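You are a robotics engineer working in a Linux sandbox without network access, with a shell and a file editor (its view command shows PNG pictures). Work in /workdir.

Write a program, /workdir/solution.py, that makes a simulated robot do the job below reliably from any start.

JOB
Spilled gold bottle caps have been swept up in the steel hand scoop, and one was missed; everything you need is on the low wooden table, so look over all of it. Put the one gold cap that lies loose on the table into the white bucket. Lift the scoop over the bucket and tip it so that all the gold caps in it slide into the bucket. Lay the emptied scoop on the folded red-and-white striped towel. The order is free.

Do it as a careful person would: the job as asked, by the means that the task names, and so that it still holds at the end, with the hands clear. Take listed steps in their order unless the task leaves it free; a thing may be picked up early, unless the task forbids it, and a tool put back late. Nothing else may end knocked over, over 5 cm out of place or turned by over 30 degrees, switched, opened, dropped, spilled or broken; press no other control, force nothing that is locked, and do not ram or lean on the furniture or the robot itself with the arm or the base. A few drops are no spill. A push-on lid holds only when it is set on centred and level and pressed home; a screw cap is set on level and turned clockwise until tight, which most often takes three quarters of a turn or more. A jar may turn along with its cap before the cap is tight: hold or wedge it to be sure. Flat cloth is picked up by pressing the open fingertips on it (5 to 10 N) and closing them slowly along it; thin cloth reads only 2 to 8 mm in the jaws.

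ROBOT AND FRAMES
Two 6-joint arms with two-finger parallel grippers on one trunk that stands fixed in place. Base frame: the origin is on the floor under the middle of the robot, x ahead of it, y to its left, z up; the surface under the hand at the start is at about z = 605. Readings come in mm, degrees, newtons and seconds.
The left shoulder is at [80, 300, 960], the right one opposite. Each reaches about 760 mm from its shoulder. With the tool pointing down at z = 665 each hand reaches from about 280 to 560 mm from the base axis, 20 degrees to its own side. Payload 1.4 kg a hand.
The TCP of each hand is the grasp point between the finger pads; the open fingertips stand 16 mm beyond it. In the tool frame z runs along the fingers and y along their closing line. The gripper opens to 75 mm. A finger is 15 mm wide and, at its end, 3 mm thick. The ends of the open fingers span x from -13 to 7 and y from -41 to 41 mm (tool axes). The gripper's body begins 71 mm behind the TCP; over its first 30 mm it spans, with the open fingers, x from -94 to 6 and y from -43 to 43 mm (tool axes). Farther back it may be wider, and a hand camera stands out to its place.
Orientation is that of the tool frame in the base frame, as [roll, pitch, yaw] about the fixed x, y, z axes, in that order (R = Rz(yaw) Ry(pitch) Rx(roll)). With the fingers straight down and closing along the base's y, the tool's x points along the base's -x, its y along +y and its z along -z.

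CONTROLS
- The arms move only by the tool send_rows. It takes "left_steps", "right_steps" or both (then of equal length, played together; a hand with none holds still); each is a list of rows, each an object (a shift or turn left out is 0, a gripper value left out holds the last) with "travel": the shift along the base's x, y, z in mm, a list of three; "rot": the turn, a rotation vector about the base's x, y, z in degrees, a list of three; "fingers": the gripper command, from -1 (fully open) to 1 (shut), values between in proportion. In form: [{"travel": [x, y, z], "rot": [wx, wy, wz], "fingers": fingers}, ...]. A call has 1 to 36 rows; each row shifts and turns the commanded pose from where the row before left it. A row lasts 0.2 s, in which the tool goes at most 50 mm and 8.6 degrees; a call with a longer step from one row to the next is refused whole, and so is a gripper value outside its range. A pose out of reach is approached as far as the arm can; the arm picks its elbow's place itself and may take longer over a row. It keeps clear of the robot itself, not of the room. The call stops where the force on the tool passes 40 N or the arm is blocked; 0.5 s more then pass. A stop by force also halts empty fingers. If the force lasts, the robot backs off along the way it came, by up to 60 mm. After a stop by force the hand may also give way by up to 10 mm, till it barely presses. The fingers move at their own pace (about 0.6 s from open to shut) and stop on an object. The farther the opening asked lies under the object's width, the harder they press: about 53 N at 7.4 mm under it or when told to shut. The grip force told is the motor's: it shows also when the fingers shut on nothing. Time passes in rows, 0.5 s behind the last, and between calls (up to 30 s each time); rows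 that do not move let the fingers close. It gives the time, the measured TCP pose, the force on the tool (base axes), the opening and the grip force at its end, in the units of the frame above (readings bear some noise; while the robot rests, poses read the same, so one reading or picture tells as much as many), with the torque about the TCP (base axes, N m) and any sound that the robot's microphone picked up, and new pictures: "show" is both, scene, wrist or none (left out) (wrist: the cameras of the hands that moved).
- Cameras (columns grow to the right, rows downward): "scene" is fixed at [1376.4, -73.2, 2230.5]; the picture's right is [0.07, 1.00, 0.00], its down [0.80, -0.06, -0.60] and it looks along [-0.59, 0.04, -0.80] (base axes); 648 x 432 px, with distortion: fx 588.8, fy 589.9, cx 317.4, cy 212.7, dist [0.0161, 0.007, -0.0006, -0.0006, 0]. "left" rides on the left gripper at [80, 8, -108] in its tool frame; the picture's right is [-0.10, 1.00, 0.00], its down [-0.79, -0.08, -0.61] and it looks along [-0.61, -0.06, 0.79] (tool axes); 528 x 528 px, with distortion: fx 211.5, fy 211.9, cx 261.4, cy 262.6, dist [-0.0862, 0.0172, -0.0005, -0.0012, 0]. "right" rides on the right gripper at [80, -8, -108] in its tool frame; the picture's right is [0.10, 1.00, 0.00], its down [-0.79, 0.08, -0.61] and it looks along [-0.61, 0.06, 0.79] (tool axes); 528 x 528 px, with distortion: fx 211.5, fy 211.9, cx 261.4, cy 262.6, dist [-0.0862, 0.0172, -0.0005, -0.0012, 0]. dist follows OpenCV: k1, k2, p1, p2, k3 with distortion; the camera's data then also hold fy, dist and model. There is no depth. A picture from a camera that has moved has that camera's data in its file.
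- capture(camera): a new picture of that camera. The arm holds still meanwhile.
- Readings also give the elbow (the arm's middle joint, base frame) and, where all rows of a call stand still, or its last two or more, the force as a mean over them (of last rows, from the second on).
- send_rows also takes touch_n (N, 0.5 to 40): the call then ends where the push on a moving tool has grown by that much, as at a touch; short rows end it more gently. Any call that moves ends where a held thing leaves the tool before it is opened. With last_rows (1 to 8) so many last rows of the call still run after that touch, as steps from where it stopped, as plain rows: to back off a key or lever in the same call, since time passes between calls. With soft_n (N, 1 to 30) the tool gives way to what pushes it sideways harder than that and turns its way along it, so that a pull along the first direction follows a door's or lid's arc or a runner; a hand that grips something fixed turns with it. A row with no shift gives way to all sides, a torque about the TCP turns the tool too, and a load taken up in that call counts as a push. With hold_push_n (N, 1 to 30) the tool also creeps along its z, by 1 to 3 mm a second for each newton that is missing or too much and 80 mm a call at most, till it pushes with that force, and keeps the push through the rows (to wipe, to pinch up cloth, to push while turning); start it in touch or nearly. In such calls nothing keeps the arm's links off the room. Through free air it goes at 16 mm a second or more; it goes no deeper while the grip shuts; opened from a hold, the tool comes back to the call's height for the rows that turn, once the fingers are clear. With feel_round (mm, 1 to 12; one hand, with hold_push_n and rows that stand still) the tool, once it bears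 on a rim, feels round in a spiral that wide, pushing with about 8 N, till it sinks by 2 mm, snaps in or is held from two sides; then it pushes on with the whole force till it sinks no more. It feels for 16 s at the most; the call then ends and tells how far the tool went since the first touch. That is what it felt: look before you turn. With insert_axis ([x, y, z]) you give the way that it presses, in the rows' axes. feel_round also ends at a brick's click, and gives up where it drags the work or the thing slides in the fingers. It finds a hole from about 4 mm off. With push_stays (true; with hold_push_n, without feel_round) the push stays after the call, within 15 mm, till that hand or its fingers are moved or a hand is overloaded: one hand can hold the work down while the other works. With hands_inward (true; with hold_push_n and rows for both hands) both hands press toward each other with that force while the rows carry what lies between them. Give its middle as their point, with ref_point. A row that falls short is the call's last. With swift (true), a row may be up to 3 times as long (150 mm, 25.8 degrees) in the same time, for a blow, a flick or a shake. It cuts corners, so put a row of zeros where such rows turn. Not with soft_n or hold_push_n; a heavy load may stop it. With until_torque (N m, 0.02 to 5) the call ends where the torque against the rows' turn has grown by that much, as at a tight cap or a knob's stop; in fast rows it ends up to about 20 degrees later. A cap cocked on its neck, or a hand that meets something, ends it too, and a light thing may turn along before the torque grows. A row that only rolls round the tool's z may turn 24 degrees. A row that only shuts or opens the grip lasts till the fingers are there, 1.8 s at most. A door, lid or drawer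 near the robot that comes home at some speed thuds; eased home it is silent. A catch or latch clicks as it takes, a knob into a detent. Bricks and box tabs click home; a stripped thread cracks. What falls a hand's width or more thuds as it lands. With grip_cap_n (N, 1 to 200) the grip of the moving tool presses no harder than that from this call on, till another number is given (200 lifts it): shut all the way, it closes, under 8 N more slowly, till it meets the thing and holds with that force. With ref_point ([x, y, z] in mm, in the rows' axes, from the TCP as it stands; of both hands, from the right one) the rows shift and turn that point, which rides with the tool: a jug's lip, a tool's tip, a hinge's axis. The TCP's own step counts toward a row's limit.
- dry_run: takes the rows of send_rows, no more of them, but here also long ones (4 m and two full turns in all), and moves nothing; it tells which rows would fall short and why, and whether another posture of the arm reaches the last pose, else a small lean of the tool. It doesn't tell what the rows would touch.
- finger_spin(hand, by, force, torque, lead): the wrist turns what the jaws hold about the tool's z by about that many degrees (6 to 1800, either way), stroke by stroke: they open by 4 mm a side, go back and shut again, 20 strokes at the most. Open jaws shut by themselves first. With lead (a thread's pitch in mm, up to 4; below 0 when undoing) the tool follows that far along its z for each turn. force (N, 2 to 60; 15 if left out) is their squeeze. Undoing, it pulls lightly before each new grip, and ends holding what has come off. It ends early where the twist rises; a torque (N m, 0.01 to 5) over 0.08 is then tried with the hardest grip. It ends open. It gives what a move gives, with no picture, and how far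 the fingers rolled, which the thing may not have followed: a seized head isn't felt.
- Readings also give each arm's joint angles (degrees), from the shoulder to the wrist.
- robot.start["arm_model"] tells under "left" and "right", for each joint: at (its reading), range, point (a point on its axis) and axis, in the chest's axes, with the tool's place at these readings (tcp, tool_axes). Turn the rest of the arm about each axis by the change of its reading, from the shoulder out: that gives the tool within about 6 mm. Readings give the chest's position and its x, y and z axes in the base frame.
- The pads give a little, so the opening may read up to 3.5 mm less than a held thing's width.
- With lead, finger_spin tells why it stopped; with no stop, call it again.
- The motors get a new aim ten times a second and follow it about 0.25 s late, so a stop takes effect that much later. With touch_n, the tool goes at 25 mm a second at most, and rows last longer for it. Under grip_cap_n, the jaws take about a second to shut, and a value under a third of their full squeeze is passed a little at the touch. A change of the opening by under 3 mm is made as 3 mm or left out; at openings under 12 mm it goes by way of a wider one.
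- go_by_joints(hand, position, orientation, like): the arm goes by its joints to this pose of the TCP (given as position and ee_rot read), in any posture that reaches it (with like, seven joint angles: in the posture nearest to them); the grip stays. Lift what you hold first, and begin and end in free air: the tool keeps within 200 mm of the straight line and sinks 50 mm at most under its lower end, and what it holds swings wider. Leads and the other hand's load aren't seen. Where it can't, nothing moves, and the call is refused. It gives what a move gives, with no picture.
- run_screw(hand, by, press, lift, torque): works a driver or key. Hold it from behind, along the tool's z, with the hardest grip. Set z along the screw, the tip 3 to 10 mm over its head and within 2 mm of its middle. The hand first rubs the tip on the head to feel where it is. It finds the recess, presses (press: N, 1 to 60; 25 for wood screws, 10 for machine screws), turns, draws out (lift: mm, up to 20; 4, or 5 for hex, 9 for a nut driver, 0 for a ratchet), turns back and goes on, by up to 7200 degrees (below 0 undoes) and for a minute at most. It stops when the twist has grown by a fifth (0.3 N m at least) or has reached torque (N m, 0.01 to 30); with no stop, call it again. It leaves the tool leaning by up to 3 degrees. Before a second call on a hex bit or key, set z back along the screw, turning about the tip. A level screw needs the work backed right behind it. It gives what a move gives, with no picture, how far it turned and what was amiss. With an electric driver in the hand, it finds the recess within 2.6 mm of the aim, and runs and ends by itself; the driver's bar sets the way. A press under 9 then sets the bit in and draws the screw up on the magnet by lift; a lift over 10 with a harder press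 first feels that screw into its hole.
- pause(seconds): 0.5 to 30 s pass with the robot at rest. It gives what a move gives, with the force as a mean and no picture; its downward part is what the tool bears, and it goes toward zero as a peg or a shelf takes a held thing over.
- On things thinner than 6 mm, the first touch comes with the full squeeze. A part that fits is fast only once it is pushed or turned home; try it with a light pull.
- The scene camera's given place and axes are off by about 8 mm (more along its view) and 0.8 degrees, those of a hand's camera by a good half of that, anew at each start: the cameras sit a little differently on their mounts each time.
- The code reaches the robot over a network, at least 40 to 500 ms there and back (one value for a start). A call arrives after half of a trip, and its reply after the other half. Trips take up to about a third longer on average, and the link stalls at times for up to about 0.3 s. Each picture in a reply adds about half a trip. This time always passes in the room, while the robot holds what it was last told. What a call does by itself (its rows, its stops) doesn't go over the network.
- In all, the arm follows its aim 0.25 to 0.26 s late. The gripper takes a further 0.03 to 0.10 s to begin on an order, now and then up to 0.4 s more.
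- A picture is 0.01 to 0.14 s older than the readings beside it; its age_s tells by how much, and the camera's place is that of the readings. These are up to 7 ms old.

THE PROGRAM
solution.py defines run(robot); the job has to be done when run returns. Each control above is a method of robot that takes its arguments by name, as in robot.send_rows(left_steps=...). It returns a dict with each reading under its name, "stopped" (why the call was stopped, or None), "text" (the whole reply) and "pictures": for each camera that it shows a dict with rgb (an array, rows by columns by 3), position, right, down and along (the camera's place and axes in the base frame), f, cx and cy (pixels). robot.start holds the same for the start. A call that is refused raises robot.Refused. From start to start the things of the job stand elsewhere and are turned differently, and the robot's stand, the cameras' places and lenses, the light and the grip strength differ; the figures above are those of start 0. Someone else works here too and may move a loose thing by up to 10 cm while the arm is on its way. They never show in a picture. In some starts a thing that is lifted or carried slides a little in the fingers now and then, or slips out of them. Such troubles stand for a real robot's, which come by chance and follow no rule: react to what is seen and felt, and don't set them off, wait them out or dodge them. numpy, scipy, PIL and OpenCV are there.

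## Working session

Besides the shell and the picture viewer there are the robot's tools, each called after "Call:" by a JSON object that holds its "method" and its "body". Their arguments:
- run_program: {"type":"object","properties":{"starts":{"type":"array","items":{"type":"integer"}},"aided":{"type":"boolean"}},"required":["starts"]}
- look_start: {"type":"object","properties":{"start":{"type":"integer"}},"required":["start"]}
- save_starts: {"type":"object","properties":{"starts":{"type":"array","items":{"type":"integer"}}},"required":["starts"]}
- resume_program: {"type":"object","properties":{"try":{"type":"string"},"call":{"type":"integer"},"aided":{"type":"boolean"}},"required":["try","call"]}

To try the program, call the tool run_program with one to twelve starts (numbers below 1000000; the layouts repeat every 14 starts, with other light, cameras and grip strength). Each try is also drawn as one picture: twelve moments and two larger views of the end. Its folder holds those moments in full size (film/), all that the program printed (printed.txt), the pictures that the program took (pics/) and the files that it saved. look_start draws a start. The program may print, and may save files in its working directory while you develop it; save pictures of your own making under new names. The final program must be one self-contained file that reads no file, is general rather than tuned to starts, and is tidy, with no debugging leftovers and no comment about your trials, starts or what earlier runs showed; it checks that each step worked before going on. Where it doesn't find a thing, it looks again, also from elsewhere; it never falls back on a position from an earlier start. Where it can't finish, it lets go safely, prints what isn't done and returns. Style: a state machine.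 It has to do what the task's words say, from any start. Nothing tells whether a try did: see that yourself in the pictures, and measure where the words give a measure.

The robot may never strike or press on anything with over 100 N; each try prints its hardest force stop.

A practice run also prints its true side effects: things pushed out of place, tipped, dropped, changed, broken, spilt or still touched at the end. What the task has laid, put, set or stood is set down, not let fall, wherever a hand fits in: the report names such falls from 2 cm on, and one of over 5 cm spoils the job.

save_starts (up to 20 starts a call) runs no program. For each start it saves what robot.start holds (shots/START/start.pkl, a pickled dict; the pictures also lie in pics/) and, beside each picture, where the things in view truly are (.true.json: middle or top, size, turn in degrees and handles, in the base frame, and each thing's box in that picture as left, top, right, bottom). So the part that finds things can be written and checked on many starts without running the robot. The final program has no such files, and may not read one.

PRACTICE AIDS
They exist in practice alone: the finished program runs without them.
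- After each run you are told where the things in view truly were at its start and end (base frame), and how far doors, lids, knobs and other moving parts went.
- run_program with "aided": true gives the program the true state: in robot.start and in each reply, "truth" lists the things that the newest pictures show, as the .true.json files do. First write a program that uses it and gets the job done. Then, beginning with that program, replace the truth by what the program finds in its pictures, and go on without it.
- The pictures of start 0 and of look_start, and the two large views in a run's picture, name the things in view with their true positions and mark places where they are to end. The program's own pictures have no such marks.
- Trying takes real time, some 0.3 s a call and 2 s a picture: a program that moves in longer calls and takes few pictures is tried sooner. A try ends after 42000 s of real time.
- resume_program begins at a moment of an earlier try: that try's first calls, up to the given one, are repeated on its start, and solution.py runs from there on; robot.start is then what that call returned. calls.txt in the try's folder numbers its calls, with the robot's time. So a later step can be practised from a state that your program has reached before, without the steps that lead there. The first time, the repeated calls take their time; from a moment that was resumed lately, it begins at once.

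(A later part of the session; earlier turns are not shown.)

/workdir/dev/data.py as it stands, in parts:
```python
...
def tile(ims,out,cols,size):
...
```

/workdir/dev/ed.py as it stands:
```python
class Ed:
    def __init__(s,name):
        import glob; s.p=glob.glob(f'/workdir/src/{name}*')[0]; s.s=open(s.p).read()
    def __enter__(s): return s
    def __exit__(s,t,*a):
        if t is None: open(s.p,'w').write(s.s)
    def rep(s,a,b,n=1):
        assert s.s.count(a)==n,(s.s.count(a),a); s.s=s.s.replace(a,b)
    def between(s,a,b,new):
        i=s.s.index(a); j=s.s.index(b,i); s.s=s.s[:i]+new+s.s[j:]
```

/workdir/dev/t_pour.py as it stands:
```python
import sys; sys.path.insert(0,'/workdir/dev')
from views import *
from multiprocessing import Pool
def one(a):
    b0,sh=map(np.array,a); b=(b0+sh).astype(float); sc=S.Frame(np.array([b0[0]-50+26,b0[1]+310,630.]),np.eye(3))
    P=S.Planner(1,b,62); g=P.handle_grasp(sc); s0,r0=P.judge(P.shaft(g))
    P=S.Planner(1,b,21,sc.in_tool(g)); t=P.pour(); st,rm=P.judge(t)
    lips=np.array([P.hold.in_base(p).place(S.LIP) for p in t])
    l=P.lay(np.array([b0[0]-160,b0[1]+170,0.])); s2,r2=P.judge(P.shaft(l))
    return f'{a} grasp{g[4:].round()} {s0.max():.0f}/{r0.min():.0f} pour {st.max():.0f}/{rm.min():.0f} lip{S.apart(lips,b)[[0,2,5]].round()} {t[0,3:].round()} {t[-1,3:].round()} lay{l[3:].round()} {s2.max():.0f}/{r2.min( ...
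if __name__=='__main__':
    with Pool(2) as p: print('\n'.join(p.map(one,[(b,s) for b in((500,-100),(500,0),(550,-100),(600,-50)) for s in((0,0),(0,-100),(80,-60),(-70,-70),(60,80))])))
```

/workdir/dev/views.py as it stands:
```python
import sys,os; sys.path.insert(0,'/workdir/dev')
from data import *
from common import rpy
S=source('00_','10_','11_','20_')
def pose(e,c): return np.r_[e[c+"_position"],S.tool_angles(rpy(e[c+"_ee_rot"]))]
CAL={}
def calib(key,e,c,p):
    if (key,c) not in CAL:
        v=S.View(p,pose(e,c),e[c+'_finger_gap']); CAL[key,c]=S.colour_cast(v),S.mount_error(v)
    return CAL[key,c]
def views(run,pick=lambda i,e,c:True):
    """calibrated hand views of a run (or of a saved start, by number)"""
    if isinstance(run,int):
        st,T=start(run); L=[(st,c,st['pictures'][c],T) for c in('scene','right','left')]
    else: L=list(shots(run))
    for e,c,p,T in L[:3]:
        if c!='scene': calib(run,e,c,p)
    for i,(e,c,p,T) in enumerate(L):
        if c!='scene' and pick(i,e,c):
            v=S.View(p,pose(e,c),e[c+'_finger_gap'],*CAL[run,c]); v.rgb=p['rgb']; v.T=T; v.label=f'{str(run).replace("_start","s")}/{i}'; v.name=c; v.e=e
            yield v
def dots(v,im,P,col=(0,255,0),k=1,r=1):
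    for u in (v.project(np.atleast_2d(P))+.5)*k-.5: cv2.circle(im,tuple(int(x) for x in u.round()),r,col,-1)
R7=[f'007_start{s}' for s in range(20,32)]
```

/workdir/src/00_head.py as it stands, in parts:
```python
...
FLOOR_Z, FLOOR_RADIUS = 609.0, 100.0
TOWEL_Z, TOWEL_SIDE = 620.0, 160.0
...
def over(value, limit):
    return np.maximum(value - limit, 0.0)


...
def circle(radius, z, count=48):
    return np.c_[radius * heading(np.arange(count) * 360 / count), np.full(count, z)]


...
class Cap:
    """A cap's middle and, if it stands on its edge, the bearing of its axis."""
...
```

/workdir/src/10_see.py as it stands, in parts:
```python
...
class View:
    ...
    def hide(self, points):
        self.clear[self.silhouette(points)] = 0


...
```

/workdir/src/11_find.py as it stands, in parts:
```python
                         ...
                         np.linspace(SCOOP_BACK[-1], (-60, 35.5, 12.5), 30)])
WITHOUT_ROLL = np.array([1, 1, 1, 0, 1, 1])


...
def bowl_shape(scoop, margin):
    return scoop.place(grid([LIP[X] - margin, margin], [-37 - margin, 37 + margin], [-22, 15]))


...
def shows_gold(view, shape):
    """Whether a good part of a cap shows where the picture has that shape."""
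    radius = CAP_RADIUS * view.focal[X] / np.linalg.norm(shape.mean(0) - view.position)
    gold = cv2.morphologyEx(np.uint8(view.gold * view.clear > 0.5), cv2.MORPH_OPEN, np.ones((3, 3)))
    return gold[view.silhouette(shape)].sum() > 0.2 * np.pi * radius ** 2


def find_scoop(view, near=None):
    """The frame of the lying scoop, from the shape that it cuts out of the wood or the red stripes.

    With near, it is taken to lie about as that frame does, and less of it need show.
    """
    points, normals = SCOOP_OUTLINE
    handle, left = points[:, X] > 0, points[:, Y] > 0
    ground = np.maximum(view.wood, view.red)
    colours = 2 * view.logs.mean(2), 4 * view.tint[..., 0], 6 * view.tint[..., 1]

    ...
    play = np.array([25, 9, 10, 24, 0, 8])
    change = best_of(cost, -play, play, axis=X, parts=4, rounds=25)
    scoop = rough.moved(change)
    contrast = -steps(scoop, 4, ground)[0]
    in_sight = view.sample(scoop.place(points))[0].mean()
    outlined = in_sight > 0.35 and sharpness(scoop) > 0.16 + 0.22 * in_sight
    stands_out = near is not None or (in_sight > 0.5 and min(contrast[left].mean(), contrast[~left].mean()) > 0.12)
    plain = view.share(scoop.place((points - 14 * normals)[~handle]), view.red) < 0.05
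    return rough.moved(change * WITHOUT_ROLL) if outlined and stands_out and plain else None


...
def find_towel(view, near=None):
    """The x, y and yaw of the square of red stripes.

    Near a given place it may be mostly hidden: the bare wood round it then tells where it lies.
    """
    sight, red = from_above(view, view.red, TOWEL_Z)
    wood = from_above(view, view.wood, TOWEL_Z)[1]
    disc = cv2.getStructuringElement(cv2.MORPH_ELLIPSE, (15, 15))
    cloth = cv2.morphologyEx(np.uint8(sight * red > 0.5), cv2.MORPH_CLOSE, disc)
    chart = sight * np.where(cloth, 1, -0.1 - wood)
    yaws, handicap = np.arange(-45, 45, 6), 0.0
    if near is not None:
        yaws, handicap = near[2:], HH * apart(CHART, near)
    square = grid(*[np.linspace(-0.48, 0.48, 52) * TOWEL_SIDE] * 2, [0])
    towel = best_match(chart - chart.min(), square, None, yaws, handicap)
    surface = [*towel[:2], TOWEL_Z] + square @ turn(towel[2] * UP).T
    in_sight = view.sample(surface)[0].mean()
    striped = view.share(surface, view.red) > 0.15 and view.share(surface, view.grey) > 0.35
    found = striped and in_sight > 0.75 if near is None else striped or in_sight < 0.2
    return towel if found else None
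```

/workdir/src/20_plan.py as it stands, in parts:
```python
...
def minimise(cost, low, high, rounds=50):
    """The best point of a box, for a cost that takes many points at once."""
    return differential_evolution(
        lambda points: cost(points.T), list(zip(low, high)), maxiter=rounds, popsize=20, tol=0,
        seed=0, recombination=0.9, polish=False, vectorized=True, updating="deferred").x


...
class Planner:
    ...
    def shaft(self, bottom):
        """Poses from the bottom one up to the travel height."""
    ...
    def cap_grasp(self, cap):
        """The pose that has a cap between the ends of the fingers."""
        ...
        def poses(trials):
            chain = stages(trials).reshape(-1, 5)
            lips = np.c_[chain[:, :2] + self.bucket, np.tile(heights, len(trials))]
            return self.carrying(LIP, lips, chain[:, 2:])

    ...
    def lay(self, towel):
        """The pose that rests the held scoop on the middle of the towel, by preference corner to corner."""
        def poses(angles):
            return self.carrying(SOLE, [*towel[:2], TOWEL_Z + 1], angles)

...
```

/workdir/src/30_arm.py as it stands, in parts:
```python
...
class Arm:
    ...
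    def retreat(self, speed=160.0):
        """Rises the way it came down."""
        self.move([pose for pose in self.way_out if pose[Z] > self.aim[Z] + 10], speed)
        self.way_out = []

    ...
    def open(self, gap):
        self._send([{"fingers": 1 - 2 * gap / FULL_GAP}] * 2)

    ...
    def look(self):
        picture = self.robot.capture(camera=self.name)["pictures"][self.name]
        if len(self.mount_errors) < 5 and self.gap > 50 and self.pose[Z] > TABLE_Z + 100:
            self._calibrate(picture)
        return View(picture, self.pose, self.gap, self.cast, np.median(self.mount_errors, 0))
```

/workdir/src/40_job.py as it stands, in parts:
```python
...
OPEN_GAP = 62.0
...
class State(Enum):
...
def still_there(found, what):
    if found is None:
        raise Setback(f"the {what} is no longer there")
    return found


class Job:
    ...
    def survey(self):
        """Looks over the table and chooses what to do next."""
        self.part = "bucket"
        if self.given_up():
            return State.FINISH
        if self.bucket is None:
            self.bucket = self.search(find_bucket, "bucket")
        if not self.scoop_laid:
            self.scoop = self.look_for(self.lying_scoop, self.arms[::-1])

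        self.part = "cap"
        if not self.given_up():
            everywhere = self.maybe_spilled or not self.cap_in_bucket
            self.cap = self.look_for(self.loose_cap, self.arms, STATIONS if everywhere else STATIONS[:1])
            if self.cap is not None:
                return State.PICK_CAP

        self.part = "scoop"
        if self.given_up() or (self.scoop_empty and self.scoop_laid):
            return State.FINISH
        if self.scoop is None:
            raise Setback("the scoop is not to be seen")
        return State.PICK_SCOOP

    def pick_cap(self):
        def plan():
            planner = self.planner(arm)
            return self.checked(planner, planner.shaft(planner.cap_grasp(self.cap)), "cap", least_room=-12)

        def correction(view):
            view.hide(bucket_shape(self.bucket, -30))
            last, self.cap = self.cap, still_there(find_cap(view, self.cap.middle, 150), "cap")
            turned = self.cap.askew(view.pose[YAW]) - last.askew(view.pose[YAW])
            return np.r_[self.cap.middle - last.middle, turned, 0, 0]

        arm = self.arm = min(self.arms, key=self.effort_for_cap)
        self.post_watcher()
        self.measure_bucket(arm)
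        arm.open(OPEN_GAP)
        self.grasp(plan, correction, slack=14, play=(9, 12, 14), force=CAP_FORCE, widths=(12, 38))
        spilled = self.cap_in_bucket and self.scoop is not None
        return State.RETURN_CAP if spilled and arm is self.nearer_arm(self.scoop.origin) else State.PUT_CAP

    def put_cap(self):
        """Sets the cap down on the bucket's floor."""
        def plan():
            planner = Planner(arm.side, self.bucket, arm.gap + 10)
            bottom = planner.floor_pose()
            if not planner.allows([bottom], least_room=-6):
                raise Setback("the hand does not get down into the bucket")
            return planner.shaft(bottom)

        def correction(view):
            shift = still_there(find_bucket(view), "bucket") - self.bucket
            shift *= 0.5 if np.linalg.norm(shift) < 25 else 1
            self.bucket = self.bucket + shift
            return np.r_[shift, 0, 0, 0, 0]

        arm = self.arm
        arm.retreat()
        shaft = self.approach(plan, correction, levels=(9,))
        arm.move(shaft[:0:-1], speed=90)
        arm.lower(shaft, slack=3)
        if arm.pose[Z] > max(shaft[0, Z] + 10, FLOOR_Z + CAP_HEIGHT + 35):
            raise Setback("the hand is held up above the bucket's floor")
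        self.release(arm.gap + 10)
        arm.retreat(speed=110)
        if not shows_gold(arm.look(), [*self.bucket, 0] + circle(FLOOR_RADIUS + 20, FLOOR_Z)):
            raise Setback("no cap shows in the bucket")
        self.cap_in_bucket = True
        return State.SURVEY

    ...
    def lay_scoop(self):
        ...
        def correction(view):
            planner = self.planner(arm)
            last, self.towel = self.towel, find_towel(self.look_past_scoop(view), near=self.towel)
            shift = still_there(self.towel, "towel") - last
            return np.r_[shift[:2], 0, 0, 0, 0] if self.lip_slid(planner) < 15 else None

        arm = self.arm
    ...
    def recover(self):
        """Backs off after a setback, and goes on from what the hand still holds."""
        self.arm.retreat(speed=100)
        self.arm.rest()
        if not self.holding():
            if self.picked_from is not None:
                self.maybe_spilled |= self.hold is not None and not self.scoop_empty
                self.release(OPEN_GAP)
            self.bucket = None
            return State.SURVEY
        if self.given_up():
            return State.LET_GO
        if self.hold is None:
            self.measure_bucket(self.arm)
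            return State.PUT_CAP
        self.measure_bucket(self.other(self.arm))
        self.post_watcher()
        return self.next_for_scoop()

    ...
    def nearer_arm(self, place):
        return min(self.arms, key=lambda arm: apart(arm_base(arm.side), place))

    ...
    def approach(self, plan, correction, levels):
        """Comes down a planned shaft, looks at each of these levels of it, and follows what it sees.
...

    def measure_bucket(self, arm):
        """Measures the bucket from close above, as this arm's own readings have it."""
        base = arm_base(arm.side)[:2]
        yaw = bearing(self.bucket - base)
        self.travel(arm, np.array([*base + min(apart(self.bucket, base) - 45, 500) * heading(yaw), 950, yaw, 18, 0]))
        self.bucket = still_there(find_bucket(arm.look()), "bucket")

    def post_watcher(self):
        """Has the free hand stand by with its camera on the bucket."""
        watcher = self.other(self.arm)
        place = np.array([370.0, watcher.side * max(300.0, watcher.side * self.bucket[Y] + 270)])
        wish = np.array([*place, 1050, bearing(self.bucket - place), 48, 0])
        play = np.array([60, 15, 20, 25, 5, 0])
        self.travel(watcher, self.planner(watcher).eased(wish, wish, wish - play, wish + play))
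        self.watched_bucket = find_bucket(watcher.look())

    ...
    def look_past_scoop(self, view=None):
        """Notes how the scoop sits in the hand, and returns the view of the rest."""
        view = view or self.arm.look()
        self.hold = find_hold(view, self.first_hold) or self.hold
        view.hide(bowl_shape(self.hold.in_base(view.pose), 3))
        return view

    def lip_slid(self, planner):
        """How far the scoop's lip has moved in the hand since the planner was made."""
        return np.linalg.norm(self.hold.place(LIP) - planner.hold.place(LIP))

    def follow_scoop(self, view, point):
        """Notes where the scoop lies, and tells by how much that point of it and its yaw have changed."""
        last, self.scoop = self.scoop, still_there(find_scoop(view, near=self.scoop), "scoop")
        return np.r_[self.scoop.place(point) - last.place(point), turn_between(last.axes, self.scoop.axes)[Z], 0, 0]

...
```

```bash
cd /workdir && python3 - <<'E'
import sys; sys.path.insert(0,'dev')
from ed import Ed
with Ed('11') as e:
    e.rep('HH = 4\n',''); e.rep('HH * apart','3 * apart')
    e.rep('Near a given place it may be mostly hidden: the bare wood round it then tells where it lies.','With near it may be mostly hidden, and is taken to lie there unless cloth or bare wood tell otherwise.')
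    e.rep('WITHOUT_ROLL = np.array([1, 1, 1, 0, 1, 1])\n','')
    e.rep('change * WITHOUT_ROLL','change * [1, 1, 1, 0, 0, 1]')
    e.rep('"""The frame of the lying scoop,','"""The level frame of the lying scoop,')
with Ed('40') as e:
    e.rep('''            last, self.towel = self.towel, find_towel(self.look_past_scoop(view), near=self.towel)
            shift = still_there(self.towel, "towel") - last
            return np.r_[shift[:2], 0, 0, 0, 0] if self.lip_slid(planner) < 15 else None
''','''            shift = self.follow_towel(self.look_past_scoop(view))
            return shift if self.lip_slid(planner) < 15 else None
''')
    e.rep('''        arm.open(OPEN_GAP)
        self.scoop_laid = False
''','''        arm.open(OPEN_GAP)
        self.measure_towel()
        self.scoop_laid = False
''')
    e.rep('''    def post_watcher(self):''','''    def measure_towel(self):
        """Measures the towel from close above while the hand is empty, since the held scoop hides it."""
        def plan():
            planner = self.planner(self.arm)
            return planner.shaft(planner.cap_grasp(Cap(np.r_[self.towel[:2], TOWEL_Z + 125], 50 * self.arm.side)))

        def correction(view):
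            view.hide(bowl_shape(self.scoop, 3))
            return self.follow_towel(view)

        self.approach(plan, correction, levels=(1,))
        self.arm.retreat()

    def post_watcher(self):''')
    e.rep('''    def follow_scoop(self, view, point):''','''    def follow_towel(self, view):
        """Notes where the towel lies, and tells by how much that has changed."""
        last, self.towel = self.towel, find_towel(view, near=self.towel)
        return np.r_[(still_there(self.towel, "towel") - last)[:2], 0, 0, 0, 0]

    def follow_scoop(self, view, point):''')
    # a cap that slipped into the bucket
    e.rep('''            if self.cap is not None:
                return State.PICK_CAP
''','''            if self.cap is not None:
                return State.PICK_CAP
            if not (self.cap_in_bucket or self.scoop_empty):
                self.measure_bucket(self.nearer_arm(self.bucket))
                self.cap_in_bucket = self.gold_in_bucket(self.nearer_arm(self.bucket))
''')
    e.rep('''        if not shows_gold(arm.look(), [*self.bucket, 0] + circle(FLOOR_RADIUS + 20, FLOOR_Z)):
''','''        if not self.gold_in_bucket(arm):
''')
    e.rep('''    def measure_bucket(self, arm):''','''    def gold_in_bucket(self, arm):
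        return shows_gold(arm.look(), [*self.bucket, 0] + circle(FLOOR_RADIUS + 20, FLOOR_Z))

    def measure_bucket(self, arm):''')
    e.rep('''                self.measure_bucket(self.nearer_arm(self.bucket))
                self.cap_in_bucket = self.gold_in_bucket(self.nearer_arm(self.bucket))
''','''                self.measure_bucket(self.arm)
                self.cap_in_bucket = self.gold_in_bucket(self.arm)
''')
E
sed -i 's/P=S.Planner(1,b,21,sc.in_tool(g));/m=P.shaft(P.cap_grasp(S.Cap(np.array([b0[0]-160,b0[1]+170,745.]),50))); s3,r3=P.judge(m); P=S.Planner(1,b,21,sc.in_tool(g).moved(np.array([0,0,0,float(sys.argv[1]),0,0])));/; s/{s2.max():.0f}\/{r2.min():.0f}/& look{m[1,3:].round()} {s3.max():.0f}\/{r3.min():.0f}/; s/(500,-100),(500,0),/(500,0),/' dev/t_pour.py; python3 dev/t_pour.py -7 | sed 's/grasp.* pour//';  python3 dev/t_pour.py -22 | sed 's/grasp.* pour//; s/look.*//' | tail -10
```

```text
((500, 0), (0, 0))  0/55 lip[24. 18. 10.] [ 79.   0. -14.] [27. 88. -7.] lay[50.  5.  7.] 0/38 look[51. -0. -1.] 0/32
((500, 0), (0, -100))  0/52 lip[33. 27. 19.] [ 74.   0. -21.] [ 23.  87. -15.] lay[45.  5.  7.] 0/73 look[50.  0.  0.] 0/103
((500, 0), (80, -60))  0/50 lip[36. 30. 21.] [ 81.   0. -26.] [ 31.  86. -20.] lay[45.  5.  7.] 0/73 look[50.  0.  0.] 0/107
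((500, 0), (-70, -70))  0/54 lip[22. 16.  8.] [ 64.   0. -11.] [16. 88. -8.] lay[45.  5.  7.] 0/47 look[50.  0.  0.] 0/49
((500, 0), (60, 80))  0/55 lip[25. 18. 10.] [ 92.   0. -16.] [38. 88. -8.] lay[-120.    5.    7.] 0/41 look[-131.   -0.    0.] 0/35
((550, -100), (0, 0))  0/39 lip[43. 34. 22.] [ 68.   7. -29.] [ 24.  94. -15.] lay[78. 12.  7.] 0/35 look[51. -0. -1.] 0/32
((550, -100), (0, -100))  0/33 lip[53. 46. 34.] [ 64.   7. -37.] [ 18.  93. -25.] lay[45. 12.  7.] 0/73 look[50.  0.  0.] 0/103
((550, -100), (80, -60))  0/29 lip[54. 45. 34.] [ 80.   7. -38.] [ 23.  91. -35.] lay[45. 12.  7.] 0/73 look[50.  0.  0.] 0/101
((550, -100), (-70, -70))  0/40 lip[42. 30. 14.] [ 58.   7. -29.] [ 15.  94. -15.] lay[45. 12.  7.] 0/47 look[50. -0. -0.] 0/49
((550, -100), (60, 80))  0/39 lip[41. 33. 21.] [ 76.   7. -30.] [ 33.  94. -15.] lay[-120.   12.    7.] 0/41 look[-131.   -0.    0.] 0/35
((600, -50), (0, 0))  0/33 lip[54. 37. 13.] [ 58.  18. -32.] [ 22. 105. -11.] lay[74. 22.  3.] 0/31 look[51. -0. -1.] 0/32
((600, -50), (0, -100))  0/28 lip[54. 41. 24.] [ 51.  33. -38.] [ 21. 104. -19.] lay[45. 22.  7.] 0/71 look[50. -0.  0.] 0/103
((600, -50), (80, -60))  9/19 lip[55. 57. 61.] [ 88.  24. -38.] [-10. 101. -35.] lay[45. 22.  7.] 0/71 look[50. -0.  0.] 0/106
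((600, -50), (-70, -70))  0/33 lip[46. 34. 15.] [ 52.  18. -29.] [ 10. 105. -10.] lay[45. 22.  7.] 0/47 look[50.  0. -0.] 0/49
((600, -50), (60, 80))  0/37 lip[53. 36.  9.] [ 53.  33. -35.] [ 37. 106.  -4.] lay[-120.   22.    7.] 0/26 look[-131.   -0.    0.] 0/35
((550, -100), (0, 0))  0/36 lip[52. 42. 28.] [ 77.   8. -23.] [ 32.  85. -24.] lay[-120.   12.   23.] 0/35 
((550, -100), (0, -100))  30/16 lip[54. 57. 61.] [ 78.  12. -23.] [ -5.  81. -31.] lay[45. 12. 22.] 0/66 
((550, -100), (80, -60))  34/16 lip[98. 78. 50.] [ 81.  21. -23.] [ -8.  81. -31.] lay[47. 12. 22.] 0/43 
((550, -100), (-70, -70))  0/36 lip[52. 43. 29.] [ 66.   8. -23.] [ 22.  86. -23.] lay[39. 12. 22.] 0/47 
((550, -100), (60, 80))  0/34 lip[53. 44. 30.] [ 86.   8. -23.] [ 40.  85. -25.] lay[-120.   12.   22.] 0/41 
((600, -50), (0, 0))  0/30 lip[54. 43. 28.] [ 71.  19. -23.] [ 35.  94. -28.] lay[-120.   22.   25.] 0/35 
((600, -50), (0, -100))  36/22 lip[54. 57. 61.] [ 84.  19. -23.] [-10.  92. -31.] lay[45. 22. 22.] 0/54 
((600, -50), (80, -60))  32/15 lip[127.  89.  41.] [ 84.  30. -23.] [-11.  92. -31.] lay[54. 22. 22.] 0/45 
((600, -50), (-70, -70))  0/30 lip[54. 44. 30.] [ 57.  19. -23.] [ 24.  97. -22.] lay[52. 22. 22.] 0/45 
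((600, -50), (60, 80))  0/21 lip[54. 50. 45.] [ 96.  19. -23.] [ 13.  92. -31.] lay[-120.   22.   22.] 0/41 
```

```bash
cd /workdir && python3 - <<'E'
import sys; sys.path.insert(0,'dev')
from ed import Ed
with Ed('20') as e:
    e.between('        yaw = 40 * self.side\n','    def lay(','''        middle = np.array([0, 0, 70 * self.side, 4, 0, 0, 0, 20 * self.side, 79, 0])
        play = np.array([90, 90, 90, 9, 52, 90, 90, 90, 5, 48])
        return poses(minimise(cost, middle - play, middle + play, rounds=90)[None])

''')
    e.rep('abs(angles) @ [0.05, 8, 3] + 0.2 * abs((angles[:, 0] - towel[2]) % 90 - 45))','''abs(angles - [40 * self.side, 0, 0]) @ [0.15, 8, 2]
                    + 0.2 * abs((angles[:, 0] - towel[2]) % 90 - 45))''')
    e.rep('[-120, -4, -12], [120, 6, 12]','[-120, -4, -22], [120, 6, 10]')
E
python3 dev/t_pour.py -7 | sed 's/grasp.* pour//; s/look.*//' | tail -11;  python3 dev/t_pour.py -22 | sed 's/grasp.* pour//; s/look.*//' | tail -10
```

```text
((500, 0), (60, 80))  0/54 lip[26. 19.  8.] [ 92.   0. -15.] [39. 88. -9.] lay[107.   5.   7.] 0/35 
((550, -100), (0, 0))  0/40 lip[40. 31. 18.] [ 67.   7. -30.] [ 24.  94. -15.] lay[74. 12.  5.] 0/35 
((550, -100), (0, -100))  0/34 lip[50. 41. 28.] [ 61.   8. -38.] [ 20.  93. -24.] lay[45. 12.  7.] 0/73 
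((550, -100), (80, -60))  0/30 lip[50. 43. 32.] [ 71.   8. -42.] [ 27.  92. -30.] lay[45. 12.  7.] 0/73 
((550, -100), (-70, -70))  0/40 lip[43. 33. 19.] [ 58.   7. -29.] [ 15.  94. -14.] lay[45. 12.  7.] 0/47 
((550, -100), (60, 80))  0/39 lip[44. 32. 14.] [ 77.   7. -29.] [ 34.  94. -16.] lay[-120.   12.    7.] 0/41 
((600, -50), (0, 0))  0/38 lip[53. 34.  7.] [ 45.  34. -31.] [ 29. 106.  -3.] lay[77. 22. -3.] 0/35 
((600, -50), (0, -100))  0/30 lip[51. 41. 26.] [ 41.  34. -42.] [ 22. 105. -12.] lay[45. 22.  7.] 0/71 
((600, -50), (80, -60))  0/21 lip[48. 41. 32.] [ 60.  33. -45.] [ 29. 103. -27.] lay[45. 22.  7.] 0/71 
((600, -50), (-70, -70))  0/40 lip[46. 30.  5.] [ 34.  34. -31.] [ 21. 107.   2.] lay[45. 22.  7.] 0/47 
((600, -50), (60, 80))  0/38 lip[57. 37.  9.] [ 55.  34. -33.] [ 38. 106.  -6.] lay[-120.   22.   15.] 0/46 
((550, -100), (0, 0))  0/35 lip[52. 44. 31.] [ 75.   8. -24.] [ 28.  86. -22.] lay[-120.   12.   23.] 0/35 
((550, -100), (0, -100))  0/27 lip[48. 37. 27.] [ 81.   8. -30.] [ 22.  76. -39.] lay[45. 12. 22.] 0/66 
((550, -100), (80, -60))  12/8 lip[48. 50. 52.] [ 88.   8. -30.] [ 36.  74. -41.] lay[47. 12. 22.] 0/43 
((550, -100), (-70, -70))  0/36 lip[47. 40. 31.] [ 64.   8. -25.] [ 21.  86. -21.] lay[40. 12. 21.] 0/50 
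((550, -100), (60, 80))  0/31 lip[52. 46. 37.] [ 82.   8. -25.] [ 39.  86. -21.] lay[-120.   12.   22.] 0/41 
((600, -50), (0, 0))  0/35 lip[48. 39. 27.] [ 53.  32. -30.] [ 22. 102. -10.] lay[-120.   22.   25.] 0/35 
((600, -50), (0, -100))  0/17 lip[49. 49. 52.] [ 84.  19. -30.] [ 15.  86. -40.] lay[45. 22. 22.] 0/54 
((600, -50), (80, -60))  27/14 lip[64. 55. 43.] [ 90.  19. -30.] [ 14.  85. -41.] lay[54. 22. 22.] 0/45 
((600, -50), (-70, -70))  0/37 lip[50. 37. 19.] [ 41.  32. -29.] [ 16. 103.  -7.] lay[50. 22. 21.] 0/46 
((600, -50), (60, 80))  0/32 lip[48. 41. 32.] [ 67.  32. -30.] [ 37.  99. -17.] lay[-120.   22.   22.] 0/41 
```

```bash
cd /workdir && python3 - <<'E'
import sys; sys.path.insert(0,'dev')
from ed import Ed
with Ed('20') as e:
    e.rep('+ 2 * first[:, 3] - 3 * last[:, 3])','+ 2 * first[:, 3] + 3 * over(first[:, 3], 3) - 3 * last[:, 3])')
E
dev/build dev/logger.py dev/drills.py
```

```text
1419 solution.py
```

Call:
{"method": "run_program", "body": {"starts": [84,85,86,88,89,90,92,93,94,110,111,124], "aided": true}}

```text
start 84: the program ran to its end; ended at 605 s after 330 calls; force stops 0; side effects: none; picture: runs/020_start84/film.png
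truly, at the start (base frame, mm): spare screw cap middle [353.0, -267.0, 613.0], turned -49.0 degrees; bucket middle [550.0, -50.0, 737.0], turned -90.0 degrees; flour scoop middle [500.0, 260.0, 626.0], turned 0.0 degrees; spare screw cap middle [500.0, 258.0, 622.0], turned -90.0 degrees; spare screw cap middle [464.0, 259.0, 621.0], turned -90.0 degrees; folded tea towel middle [390.0, 120.0, 613.0], turned -90.0 degrees; bucket handle middle [417.0, -50.0, 843.0], turned to 93.0 degrees (shut 93.0, open -93.0)
truly, at the end (base frame, mm): bucket middle [550.0, -50.0, 737.0], turned -90.0 degrees; flour scoop middle [391.0, 130.0, 642.0], turned 58.0 degrees; spare screw cap middle [493.0, -37.0, 617.0], turned -148.0 degrees; spare screw cap middle [479.0, -87.0, 617.0], turned -59.0 degrees; folded tea towel middle [390.0, 120.0, 613.0], turned -90.0 degrees; bucket handle middle [417.0, -50.0, 843.0], turned to 93.0 degrees (shut 93.0, open -93.0)
truly, parts that move: bucket handle turns from 93 (shut) to -93 (open) degrees: 93 at the start, 93 to 93 on the way, 93 at the end
POUR: dropped
POUR: stopped in row 6 (left hand): the held thing left the tool
POUR: stopped in row 6 (left hand): the held thing left the tool
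The job is done, except for any cap that rolled off the table when the scoop slipped.

start 85: the program ran to its end; ended at 615 s after 380 calls; force stops 0; side effects: none; picture: runs/020_start85/film.png
truly, at the start (base frame, mm): spare screw cap middle [444.0, -321.0, 613.0], turned -10.0 degrees; bucket middle [500.0, -100.0, 737.0], turned -90.0 degrees; flour scoop middle [450.0, 210.0, 626.0], turned 0.0 degrees; spare screw cap middle [450.0, 208.0, 622.0], turned -90.0 degrees; spare screw cap middle [414.0, 209.0, 621.0], turned -90.0 degrees; folded tea towel middle [340.0, 70.0, 613.0], turned -90.0 degrees; bucket handle middle [367.0, -100.0, 843.0], turned to 93.0 degrees (shut 93.0, open -93.0)
truly, at the end (base frame, mm): bucket middle [496.0, -98.0, 737.0], turned -88.0 degrees; flour scoop middle [351.0, 75.0, 642.0], turned 70.0 degrees; spare screw cap middle [336.0, 210.0, 613.0], turned -130.0 degrees; spare screw cap middle [309.0, 235.0, 621.0], turned -160.0 degrees; folded tea towel middle [340.0, 70.0, 613.0], turned -90.0 degrees; bucket handle middle [363.0, -102.0, 843.0], turned to 93.0 degrees (shut 93.0, open -93.0)
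truly, parts that move: bucket handle turns from 93 (shut) to -93 (open) degrees: 93 at the start, 93 to 93 on the way, 93 at the end
POUR: dropped
PICK_CAP: the fingers did not close on it
PICK_CAP: the fingers are not round it
PICK_CAP: the fingers are not round it
PICK_CAP: the fingers are not round it
PICK_CAP: the fingers are not round it
PICK_CAP: the fingers are not round it
PICK_CAP: the fingers are not round it
Not done: a loose cap is not in the bucket.

start 86: the program ran to its end; ended at 407 s after 193 calls; force stops 0; side effects: none; picture: runs/020_start86/film.png
truly, at the start (base frame, mm): spare screw cap middle [389.0, -207.0, 613.0], turned -135.0 degrees; bucket middle [500.0, 0.0, 737.0], turned -90.0 degrees; flour scoop middle [450.0, 310.0, 626.0], turned 0.0 degrees; spare screw cap middle [450.0, 308.0, 622.0], turned -90.0 degrees; spare screw cap middle [414.0, 309.0, 621.0], turned -90.0 degrees; folded tea towel middle [340.0, 170.0, 613.0], turned -90.0 degrees; bucket handle middle [367.0, 0.0, 843.0], turned to 93.0 degrees (shut 93.0, open -93.0)
truly, at the end (base frame, mm): bucket middle [500.0, 0.0, 737.0], turned -90.0 degrees; flour scoop middle [351.0, 171.0, 642.0], turned 56.0 degrees; folded tea towel middle [340.0, 170.0, 613.0], turned -90.0 degrees; bucket handle middle [368.0, 0.0, 843.0], turned to 93.0 degrees (shut 93.0, open -93.0)
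truly, parts that move: bucket handle turns from 93 (shut) to -93 (open) degrees: 93 at the start, 93 to 93 on the way, 93 at the end
POUR: stopped in row 10 (left hand): the held thing left the tool
The job is done, except for any cap that rolled off the table when the scoop slipped.

start 88: the program ran to its end; ended at 452 s after 250 calls; force stops 0; side effects: none; picture: runs/020_start88/film.png
truly, at the start (base frame, mm): spare screw cap middle [501.0, -229.0, 613.0], turned 133.0 degrees; bucket middle [500.0, -50.0, 737.0], turned -90.0 degrees; flour scoop middle [450.0, 260.0, 626.0], turned 0.0 degrees; spare screw cap middle [450.0, 258.0, 622.0], turned -90.0 degrees; spare screw cap middle [414.0, 259.0, 621.0], turned -90.0 degrees; folded tea towel middle [340.0, 120.0, 613.0], turned -90.0 degrees; bucket handle middle [367.0, -50.0, 843.0], turned to 93.0 degrees (shut 93.0, open -93.0)
truly, at the end (base frame, mm): bucket middle [500.0, -50.0, 737.0], turned -90.0 degrees; flour scoop middle [346.0, 120.0, 642.0], turned 52.0 degrees; spare screw cap middle [437.0, -41.0, 617.0], turned -163.0 degrees; spare screw cap middle [462.0, -70.0, 625.0], turned -42.0 degrees; folded tea towel middle [340.0, 119.0, 613.0], turned -90.0 degrees; bucket handle middle [367.0, -50.0, 843.0], turned to 93.0 degrees (shut 93.0, open -93.0)
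truly, parts that move: bucket handle turns from 93 (shut) to -93 (open) degrees: 93 at the start, 93 to 93 on the way, 93 at the end
POUR: stopped in row 7 (left hand): the held thing left the tool
POUR: stopped in row 6 (left hand): the held thing left the tool
The job is done, except for any cap that rolled off the table when the scoop slipped.

start 89: the program ran to its end; ended at 517 s after 298 calls; force stops 0; side effects: none; picture: runs/020_start89/film.png
truly, at the start (base frame, mm): spare screw cap middle [437.0, -258.0, 613.0], turned 36.0 degrees; bucket middle [550.0, -50.0, 737.0], turned -90.0 degrees; flour scoop middle [500.0, 260.0, 626.0], turned 0.0 degrees; spare screw cap middle [500.0, 258.0, 622.0], turned -90.0 degrees; spare screw cap middle [464.0, 259.0, 621.0], turned -90.0 degrees; folded tea towel middle [390.0, 120.0, 613.0], turned -90.0 degrees; bucket handle middle [417.0, -50.0, 843.0], turned to 93.0 degrees (shut 93.0, open -93.0)
truly, at the end (base frame, mm): bucket middle [549.0, -50.0, 737.0], turned -90.0 degrees; flour scoop middle [411.0, 125.0, 643.0], turned 55.0 degrees; spare screw cap middle [412.0, 127.0, 639.0], turned -29.0 degrees; spare screw cap middle [393.0, 99.0, 639.0], turned -22.0 degrees; folded tea towel middle [390.0, 120.0, 613.0], turned -90.0 degrees; bucket handle middle [416.0, -50.0, 843.0], turned to 93.0 degrees (shut 93.0, open -93.0)
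truly, parts that move: bucket handle turns from 93 (shut) to -93 (open) degrees: 93 at the start, 93 to 93 on the way, 93 at the end
POUR: turned
LAY_SCOOP: the scoop does not lie empty on the towel
PICK_SCOOP: the fingers are not round it
PICK_SCOOP: the towel is no longer there
PICK_SCOOP: the towel is not to be seen
PICK_SCOOP: the towel is not to be seen
PICK_SCOOP: the towel is not to be seen
Not done: the scoop is not emptied into the bucket; the scoop is not on the towel.

start 90: the program ran to its end; ended at 273 s after 147 calls; force stops 0; side effects: none; picture: runs/020_start90/film.png
truly, at the start (base frame, mm): spare screw cap middle [348.0, -255.0, 613.0], turned 3.0 degrees; bucket middle [500.0, -50.0, 737.0], turned -90.0 degrees; flour scoop middle [450.0, 260.0, 626.0], turned 0.0 degrees; spare screw cap middle [450.0, 258.0, 622.0], turned -90.0 degrees; spare screw cap middle [414.0, 259.0, 621.0], turned -90.0 degrees; folded tea towel middle [340.0, 120.0, 613.0], turned -90.0 degrees; bucket handle middle [367.0, -50.0, 843.0], turned to 93.0 degrees (shut 93.0, open -93.0)
truly, at the end (base frame, mm): bucket middle [499.0, -48.0, 737.0], turned -89.0 degrees; flour scoop middle [350.0, 130.0, 642.0], turned 47.0 degrees; folded tea towel middle [340.0, 120.0, 613.0], turned -90.0 degrees; bucket handle middle [366.0, -51.0, 843.0], turned to 93.0 degrees (shut 93.0, open -93.0)
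truly, parts that move: bucket handle turns from 93 (shut) to -93 (open) degrees: 93 at the start, 93 to 93 on the way, 93 at the end
PUT_CAP: moved cap
The job is done.

start 92: the program ran to its end; ended at 251 s after 148 calls; force stops 0; side effects: none; picture: runs/020_start92/film.png
truly, at the start (base frame, mm): spare screw cap middle [317.0, -263.0, 613.0], turned -74.0 degrees; bucket middle [500.0, -50.0, 737.0], turned -90.0 degrees; flour scoop middle [450.0, 260.0, 626.0], turned 0.0 degrees; spare screw cap middle [450.0, 258.0, 622.0], turned -90.0 degrees; spare screw cap middle [414.0, 259.0, 621.0], turned -90.0 degrees; folded tea towel middle [340.0, 120.0, 613.0], turned -90.0 degrees; bucket handle middle [367.0, -50.0, 843.0], turned to 93.0 degrees (shut 93.0, open -93.0)
truly, at the end (base frame, mm): bucket middle [498.0, -48.0, 737.0], turned -89.0 degrees; flour scoop middle [349.0, 123.0, 642.0], turned 47.0 degrees; folded tea towel middle [340.0, 120.0, 613.0], turned -90.0 degrees; bucket handle middle [366.0, -52.0, 843.0], turned to 93.0 degrees (shut 93.0, open -93.0)
truly, parts that move: bucket handle turns from 93 (shut) to -93 (open) degrees: 93 at the start, 93 to 93 on the way, 93 at the end
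PUT_CAP: dropped
The job is done.

start 93: the program ran to its end; ended at 352 s after 203 calls; force stops 0; side effects: none; picture: runs/020_start93/film.png
truly, at the start (base frame, mm): spare screw cap middle [417.0, -272.0, 613.0], turned -173.0 degrees; bucket middle [550.0, -100.0, 737.0], turned -90.0 degrees; flour scoop middle [500.0, 210.0, 626.0], turned 0.0 degrees; spare screw cap middle [500.0, 208.0, 622.0], turned -90.0 degrees; spare screw cap middle [464.0, 209.0, 621.0], turned -90.0 degrees; folded tea towel middle [390.0, 70.0, 613.0], turned -90.0 degrees; bucket handle middle [417.0, -100.0, 843.0], turned to 93.0 degrees (shut 93.0, open -93.0)
truly, at the end (base frame, mm): bucket middle [550.0, -100.0, 737.0], turned -90.0 degrees; flour scoop middle [395.0, 80.0, 642.0], turned 78.0 degrees; folded tea towel middle [390.0, 70.0, 613.0], turned -90.0 degrees; bucket handle middle [417.0, -100.0, 843.0], turned to 93.0 degrees (shut 93.0, open -93.0)
truly, parts that move: bucket handle turns from 93 (shut) to -93 (open) degrees: 93 at the start, 93 to 93 on the way, 93 at the end
POUR: dropped
The job is done, except for any cap that rolled off the table when the scoop slipped.

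start 94: the program ran to its end; ended at 442 s after 263 calls; force stops 0; side effects: none; picture: runs/020_start94/film.png
truly, at the start (base frame, mm): spare screw cap middle [523.0, -227.0, 613.0], turned -90.0 degrees; bucket middle [600.0, -50.0, 737.0], turned -90.0 degrees; flour scoop middle [550.0, 260.0, 626.0], turned 0.0 degrees; spare screw cap middle [550.0, 258.0, 622.0], turned -90.0 degrees; spare screw cap middle [514.0, 259.0, 621.0], turned -90.0 degrees; folded tea towel middle [440.0, 120.0, 613.0], turned -90.0 degrees; bucket handle middle [467.0, -50.0, 843.0], turned to 93.0 degrees (shut 93.0, open -93.0)
truly, at the end (base frame, mm): bucket middle [599.0, -52.0, 737.0], turned -90.0 degrees; flour scoop middle [446.0, 117.0, 643.0], turned 47.0 degrees; spare screw cap middle [519.0, -35.0, 617.0], turned 110.0 degrees; folded tea towel middle [442.0, 107.0, 613.0], turned -94.0 degrees; bucket handle middle [466.0, -51.0, 843.0], turned to 93.0 degrees (shut 93.0, open -93.0)
truly, parts that move: bucket handle turns from 93 (shut) to -93 (open) degrees: 93 at the start, 93 to 93 on the way, 93 at the end
POUR: dropped
POUR: stopped in row 7 (left hand): the held thing left the tool
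The job is done, except for any cap that rolled off the table when the scoop slipped.

start 110: the program ran to its end; ended at 230 s after 119 calls; force stops 0; side effects: none; picture: runs/020_start110/film.png
truly, at the start (base frame, mm): spare screw cap middle [530.0, -283.0, 613.0], turned -80.0 degrees; bucket middle [550.0, -50.0, 737.0], turned -90.0 degrees; flour scoop middle [500.0, 260.0, 626.0], turned 0.0 degrees; spare screw cap middle [500.0, 258.0, 622.0], turned -90.0 degrees; spare screw cap middle [464.0, 259.0, 621.0], turned -90.0 degrees; folded tea towel middle [390.0, 120.0, 613.0], turned -90.0 degrees; bucket handle middle [417.0, -50.0, 843.0], turned to 93.0 degrees (shut 93.0, open -93.0)
truly, at the end (base frame, mm): bucket middle [550.0, -51.0, 737.0], turned -90.0 degrees; flour scoop middle [394.0, 122.0, 642.0], turned 56.0 degrees; folded tea towel middle [390.0, 120.0, 613.0], turned -90.0 degrees; bucket handle middle [417.0, -51.0, 843.0], turned to 93.0 degrees (shut 93.0, open -93.0)
truly, parts that move: bucket handle turns from 93 (shut) to -93 (open) degrees: 93 at the start, 93 to 93 on the way, 93 at the end
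The job is done.

start 111: the program ran to its end; ended at 204 s after 122 calls; force stops 0; side effects: none; picture: runs/020_start111/film.png
truly, at the start (base frame, mm): spare screw cap middle [449.0, -345.0, 613.0], turned 21.0 degrees; bucket middle [500.0, -50.0, 737.0], turned -90.0 degrees; flour scoop middle [450.0, 260.0, 626.0], turned 0.0 degrees; spare screw cap middle [450.0, 258.0, 622.0], turned -90.0 degrees; spare screw cap middle [414.0, 259.0, 621.0], turned -90.0 degrees; folded tea towel middle [340.0, 120.0, 613.0], turned -90.0 degrees; bucket handle middle [367.0, -50.0, 843.0], turned to 93.0 degrees (shut 93.0, open -93.0)
truly, at the end (base frame, mm): bucket middle [500.0, -50.0, 737.0], turned -90.0 degrees; flour scoop middle [345.0, 121.0, 642.0], turned 70.0 degrees; folded tea towel middle [340.0, 120.0, 613.0], turned -90.0 degrees; bucket handle middle [367.0, -50.0, 843.0], turned to 93.0 degrees (shut 93.0, open -93.0)
truly, parts that move: bucket handle turns from 93 (shut) to -93 (open) degrees: 93 at the start, 93 to 93 on the way, 93 at the end
The job is done.

start 124: the program ran to its end; ended at 202 s after 120 calls; force stops 0; side effects: none; picture: runs/020_start124/film.png
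truly, at the start (base frame, mm): spare screw cap middle [530.0, -283.0, 613.0], turned -80.0 degrees; bucket middle [550.0, -50.0, 737.0], turned -90.0 degrees; flour scoop middle [500.0, 260.0, 626.0], turned 0.0 degrees; spare screw cap middle [500.0, 258.0, 622.0], turned -90.0 degrees; spare screw cap middle [464.0, 259.0, 621.0], turned -90.0 degrees; folded tea towel middle [390.0, 120.0, 613.0], turned -90.0 degrees; bucket handle middle [417.0, -50.0, 843.0], turned to 93.0 degrees (shut 93.0, open -93.0)
truly, at the end (base frame, mm): bucket middle [550.0, -50.0, 737.0], turned -90.0 degrees; flour scoop middle [397.0, 127.0, 643.0], turned 56.0 degrees; spare screw cap middle [539.0, -135.0, 625.0], turned -42.0 degrees; folded tea towel middle [390.0, 120.0, 613.0], turned -90.0 degrees; bucket handle middle [417.0, -50.0, 843.0], turned to 93.0 degrees (shut 93.0, open -93.0)
truly, parts that move: bucket handle turns from 93 (shut) to -93 (open) degrees: 93 at the start, 93 to 93 on the way, 93 at the end
The job is done.
```

```bash
cd /workdir && python3 dev/slides.py 020 | tr '\n' ';'; echo; for s in 84 86 88 94; do dev/pr 020_start$s 300 | grep -B1 "STOP" | grep -v "^--" | sed 's/(left hand).*commanded//' | cut -c1-170; done; grep -n "" runs/020_start88/calls.txt | sed -n '1,2p' | cut -c1-200
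```

```text
020s110 z633 F59 g21.1 [0] [-4] g20.5 [-13];020s111 z632 F54 g21.4 [-1];020s124 z627 F59 g20.6 [3] [10] [2];020s84 z623 F53 g21.3 g22.1;020s84 z630 F53 g21.6 SLIP@pour>retreat;020s84 z629 F53 g21.9 SLIP@pour>retreat;020s84 z628 F53 g21.6 [-0] [-3];020s85 z624 F60 g20.6 g21.0;020s85 z626 F60 g20.6 [0];020s86 z626 F56 g21.1 SLIP@g>act>retreat;020s86 z626 F56 g21.1 [-3];020s88 z631 F54 g21.6 SLIP@g>act;020s88 z632 F54 g21.6 SLIP@pour>retreat;020s88 z626 F54 g21.2 [1] [-2] g20.7;020s89 z628 F54 g21.1;020s89 z631 F54 g21.4 [?] [-15] [-21] [?] [?];020s90 z627 F52 g21.2 [-0] [-5] g20.8;020s92 z631 F50 g21.6 [-11] [-15] [-18];020s93 z627 F53 g21.4 g21.8;020s93 z624 F53 g21.4 [5];020s94 z629 F58 g21.6 g21.2 g22.0;020s94 z628 F58 g21.2 SLIP@pour>retreat;020s94 z624 F58 g21.6 g21.2 [-1];
#153 t272.2 l pick_scoop>grasp>grip n3 [572.5 270.3 629.6 -3.8 8.7 -0.2] F[2.7, -0.5, 0.6] g21.6/53.2 
#154 t274.6 l pour>retreat n18 [570.6 272.6 705.8 -3.8 8 -0.3] F[1.4, -0.1, 0.1] g0/40.5 STOP in row 6  p 
#216 t385.7 l pick_scoop>grasp>grip n3 [569.1 279.6 628.6 -2.9 8.3 0.1] F[-3.4, 0.3, 1.2] g21.9/53.3 
#217 t388 l pour>retreat n18 [563.7 282.4 705.6 -2.8 7.5 0.1] F[-0.1, -0.2, 0.8] g0/36.3 STOP in row 6  p 
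>>> drill pour
#82 t167.1 l g>act>retreat n18 [535.6 314.3 784.6 -0.7 4.6 0.1] F[0.3, -0.2, 0.1] g0/43 STOP in row 10  
>>> drill pour
#81 t142.2 l g>act n19 [517.6 256.8 668.1 9.8 8.2 0.1] F[-0.5, 0.7, 0.2] g0/41.5 STOP in row 7  p 
#137 t241.3 l pick_scoop>grasp>grip n3 [522.4 256.8 631.5 -0 5.7 -0.1] F[-3.3, 0.3, 1.8] g21.6/53.6 
#138 t243.6 l pour>retreat n18 [526.1 258.3 703.1 0.2 3.7 0.1] F[-0.3, -0.1, -0.2] g0/41.5 STOP in row 6  p 
#143 t232.6 l pick_scoop>grasp>grip n3 [627.5 268.1 627.8 23.3 22.8 0 ] F[-4.4, 0.1, 2.2] g21.2/58.4 
#144 t234.7 l pour>retreat n18 [623.1 267.3 730.6 23.2 21.9 0.5] F[-1.4, -0.4, -1.3] g0/44.6 STOP in row 7  p 
1:1 2.1 s send_rows
2:2 3.8 s send_rows
```

```bash
cd /workdir && W=130 dev/ctx 020_start85 "not round it" 7 0 2 | sed 's/F\[.*//'; W=130 dev/ctx 020_start89 "not round it" 17 0 1 | grep -v lower| sed 's/F\[.*//';  W=130 dev/ctx 020_start89 "no longer" 4 0 1| sed 's/F\[.*//'; dev/pr 020_start89 | grep "find_towel" | tr '\n' ' '
```

```text
#155 t248 l pc>g>a n3 [333.2 207.1 656.6 29.5 0.2 -0.2] 
#156 t249.1 l pc>grasp>lower n2 [332.2 206.7 651.2 29.6 0.2 -0.2] 
#157 t250.2 l pc>grasp>lower n2 [332.5 206.3 650.3 29.5 -0.4 0.3] 
#158 t251.3 l pc>grasp>lower n2 [332.4 206.3 651.2 29.5 -0.4 0.3] 
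#159 left pic62 pc>grasp
 truth {caps: [[523 -140 617] [336 210 613] [316 238 621]]}
 cap Cap(middle=([334.4 207.2 613 ]) axis=None)
>>> PICK_CAP: the fingers are not round it
--
#186 t297 l pc>g>a n3 [334 206.6 656.6 29.2 0.2 -0.1] 
#187 t298.1 l pc>grasp>lower n2 [333.6 206.1 651.3 29.2 0.4 -0.3] 
#188 t299.2 l pc>grasp>lower n2 [333.8 206.3 650.8 29.2 0.2 -0.2] 
#189 t300.3 l pc>grasp>lower n2 [333.8 206.4 651.5 29.2 0.2 -0.1] 
#190 left pic77 pc>grasp
 truth {caps: [[523 -140 617] [336 210 613] [316 238 621]]}
 cap Cap(middle=([334.3 207.5 613 ]) axis=None)
>>> PICK_CAP: the fingers are not round it
#170 t298.1 l ps>g>a>travel n5 [441.6 171.3 936.8 56.8 4.8 -0.7] 
 bucket [544.1 -49.1]
#172 t301 l ps>g>a n7 [444.4 170.2 784.5 56.8 5 -0.7] 
 bucket [543.8 -49.6]
#174 left pic66 ps>g>a
 scoop (([430.2 130.7 649.7]) [58.3 0 0 ]))
#175 t305.7 l ps>g>a n8 [456.4 173 684.3 57.9 4.7 0 ] 
#176 left pic67 ps>g>a
 scoop (([433 148.8 644.6]) [59.1 0 0 ]))
#177 t308.6 l ps>g>a n3 [463.8 190.5 680.2 58.8 5.1 -0.6] 
#183 left pic68 ps>grasp
 scoop (([434.1 157.9 629 ]) [56.5 0 0 ]))
>>> PICK_SCOOP: the fingers are not round it
#199 t347.2 l ps>measure_towel>approach n8 [388.2 103.4 777 50.4 0.6 -1.4] 
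 bucket [546.3 -49.6]
#201 left pic77 ps>measure_towel>approach
 towel None
>>> PICK_SCOOP: the towel is no longer there
 find_towel [417 111 3]  find_towel [399 108 3]  find_towel [399 102 3]  find_towel [396 102 3]  find_towel [393 105 3]  find_towel [396 108 3]  find_towel [396 108 3]  find_towel [396 111 3]  find_towel [387 99 3]  find_towel [396 96 3]  find_towel None  find_towel None  find_towel None  find_towel None  find_towel None  find_towel None  find_towel None  find_towel None  find_towel None  find_towel None  find_towel None  find_towel None  find_towel None  find_towel None  find_towel None  find_towel None  find_towel None  find_towel None  find_towel None  find_towel None  find_towel None  find_towel None  find_towel None  find_towel None  find_towel None  find_towel None  find_towel None  find_towel None  find_towel None  find_towel None  find_towel None 
```

```bash
cd /workdir && python3 - <<'E'
import sys; sys.path.insert(0,'dev')
from views import *
ims=[]
for run,ks in(('020_start85',(60,62)),('020_start89',(66,67,68,77))):
    for v in views(run,lambda i,e,c:i in ks): ims.append((v.label,v.rgb))
tile(ims,'/tmp/a.png',3,400)
E
```

```text
(no output)
```

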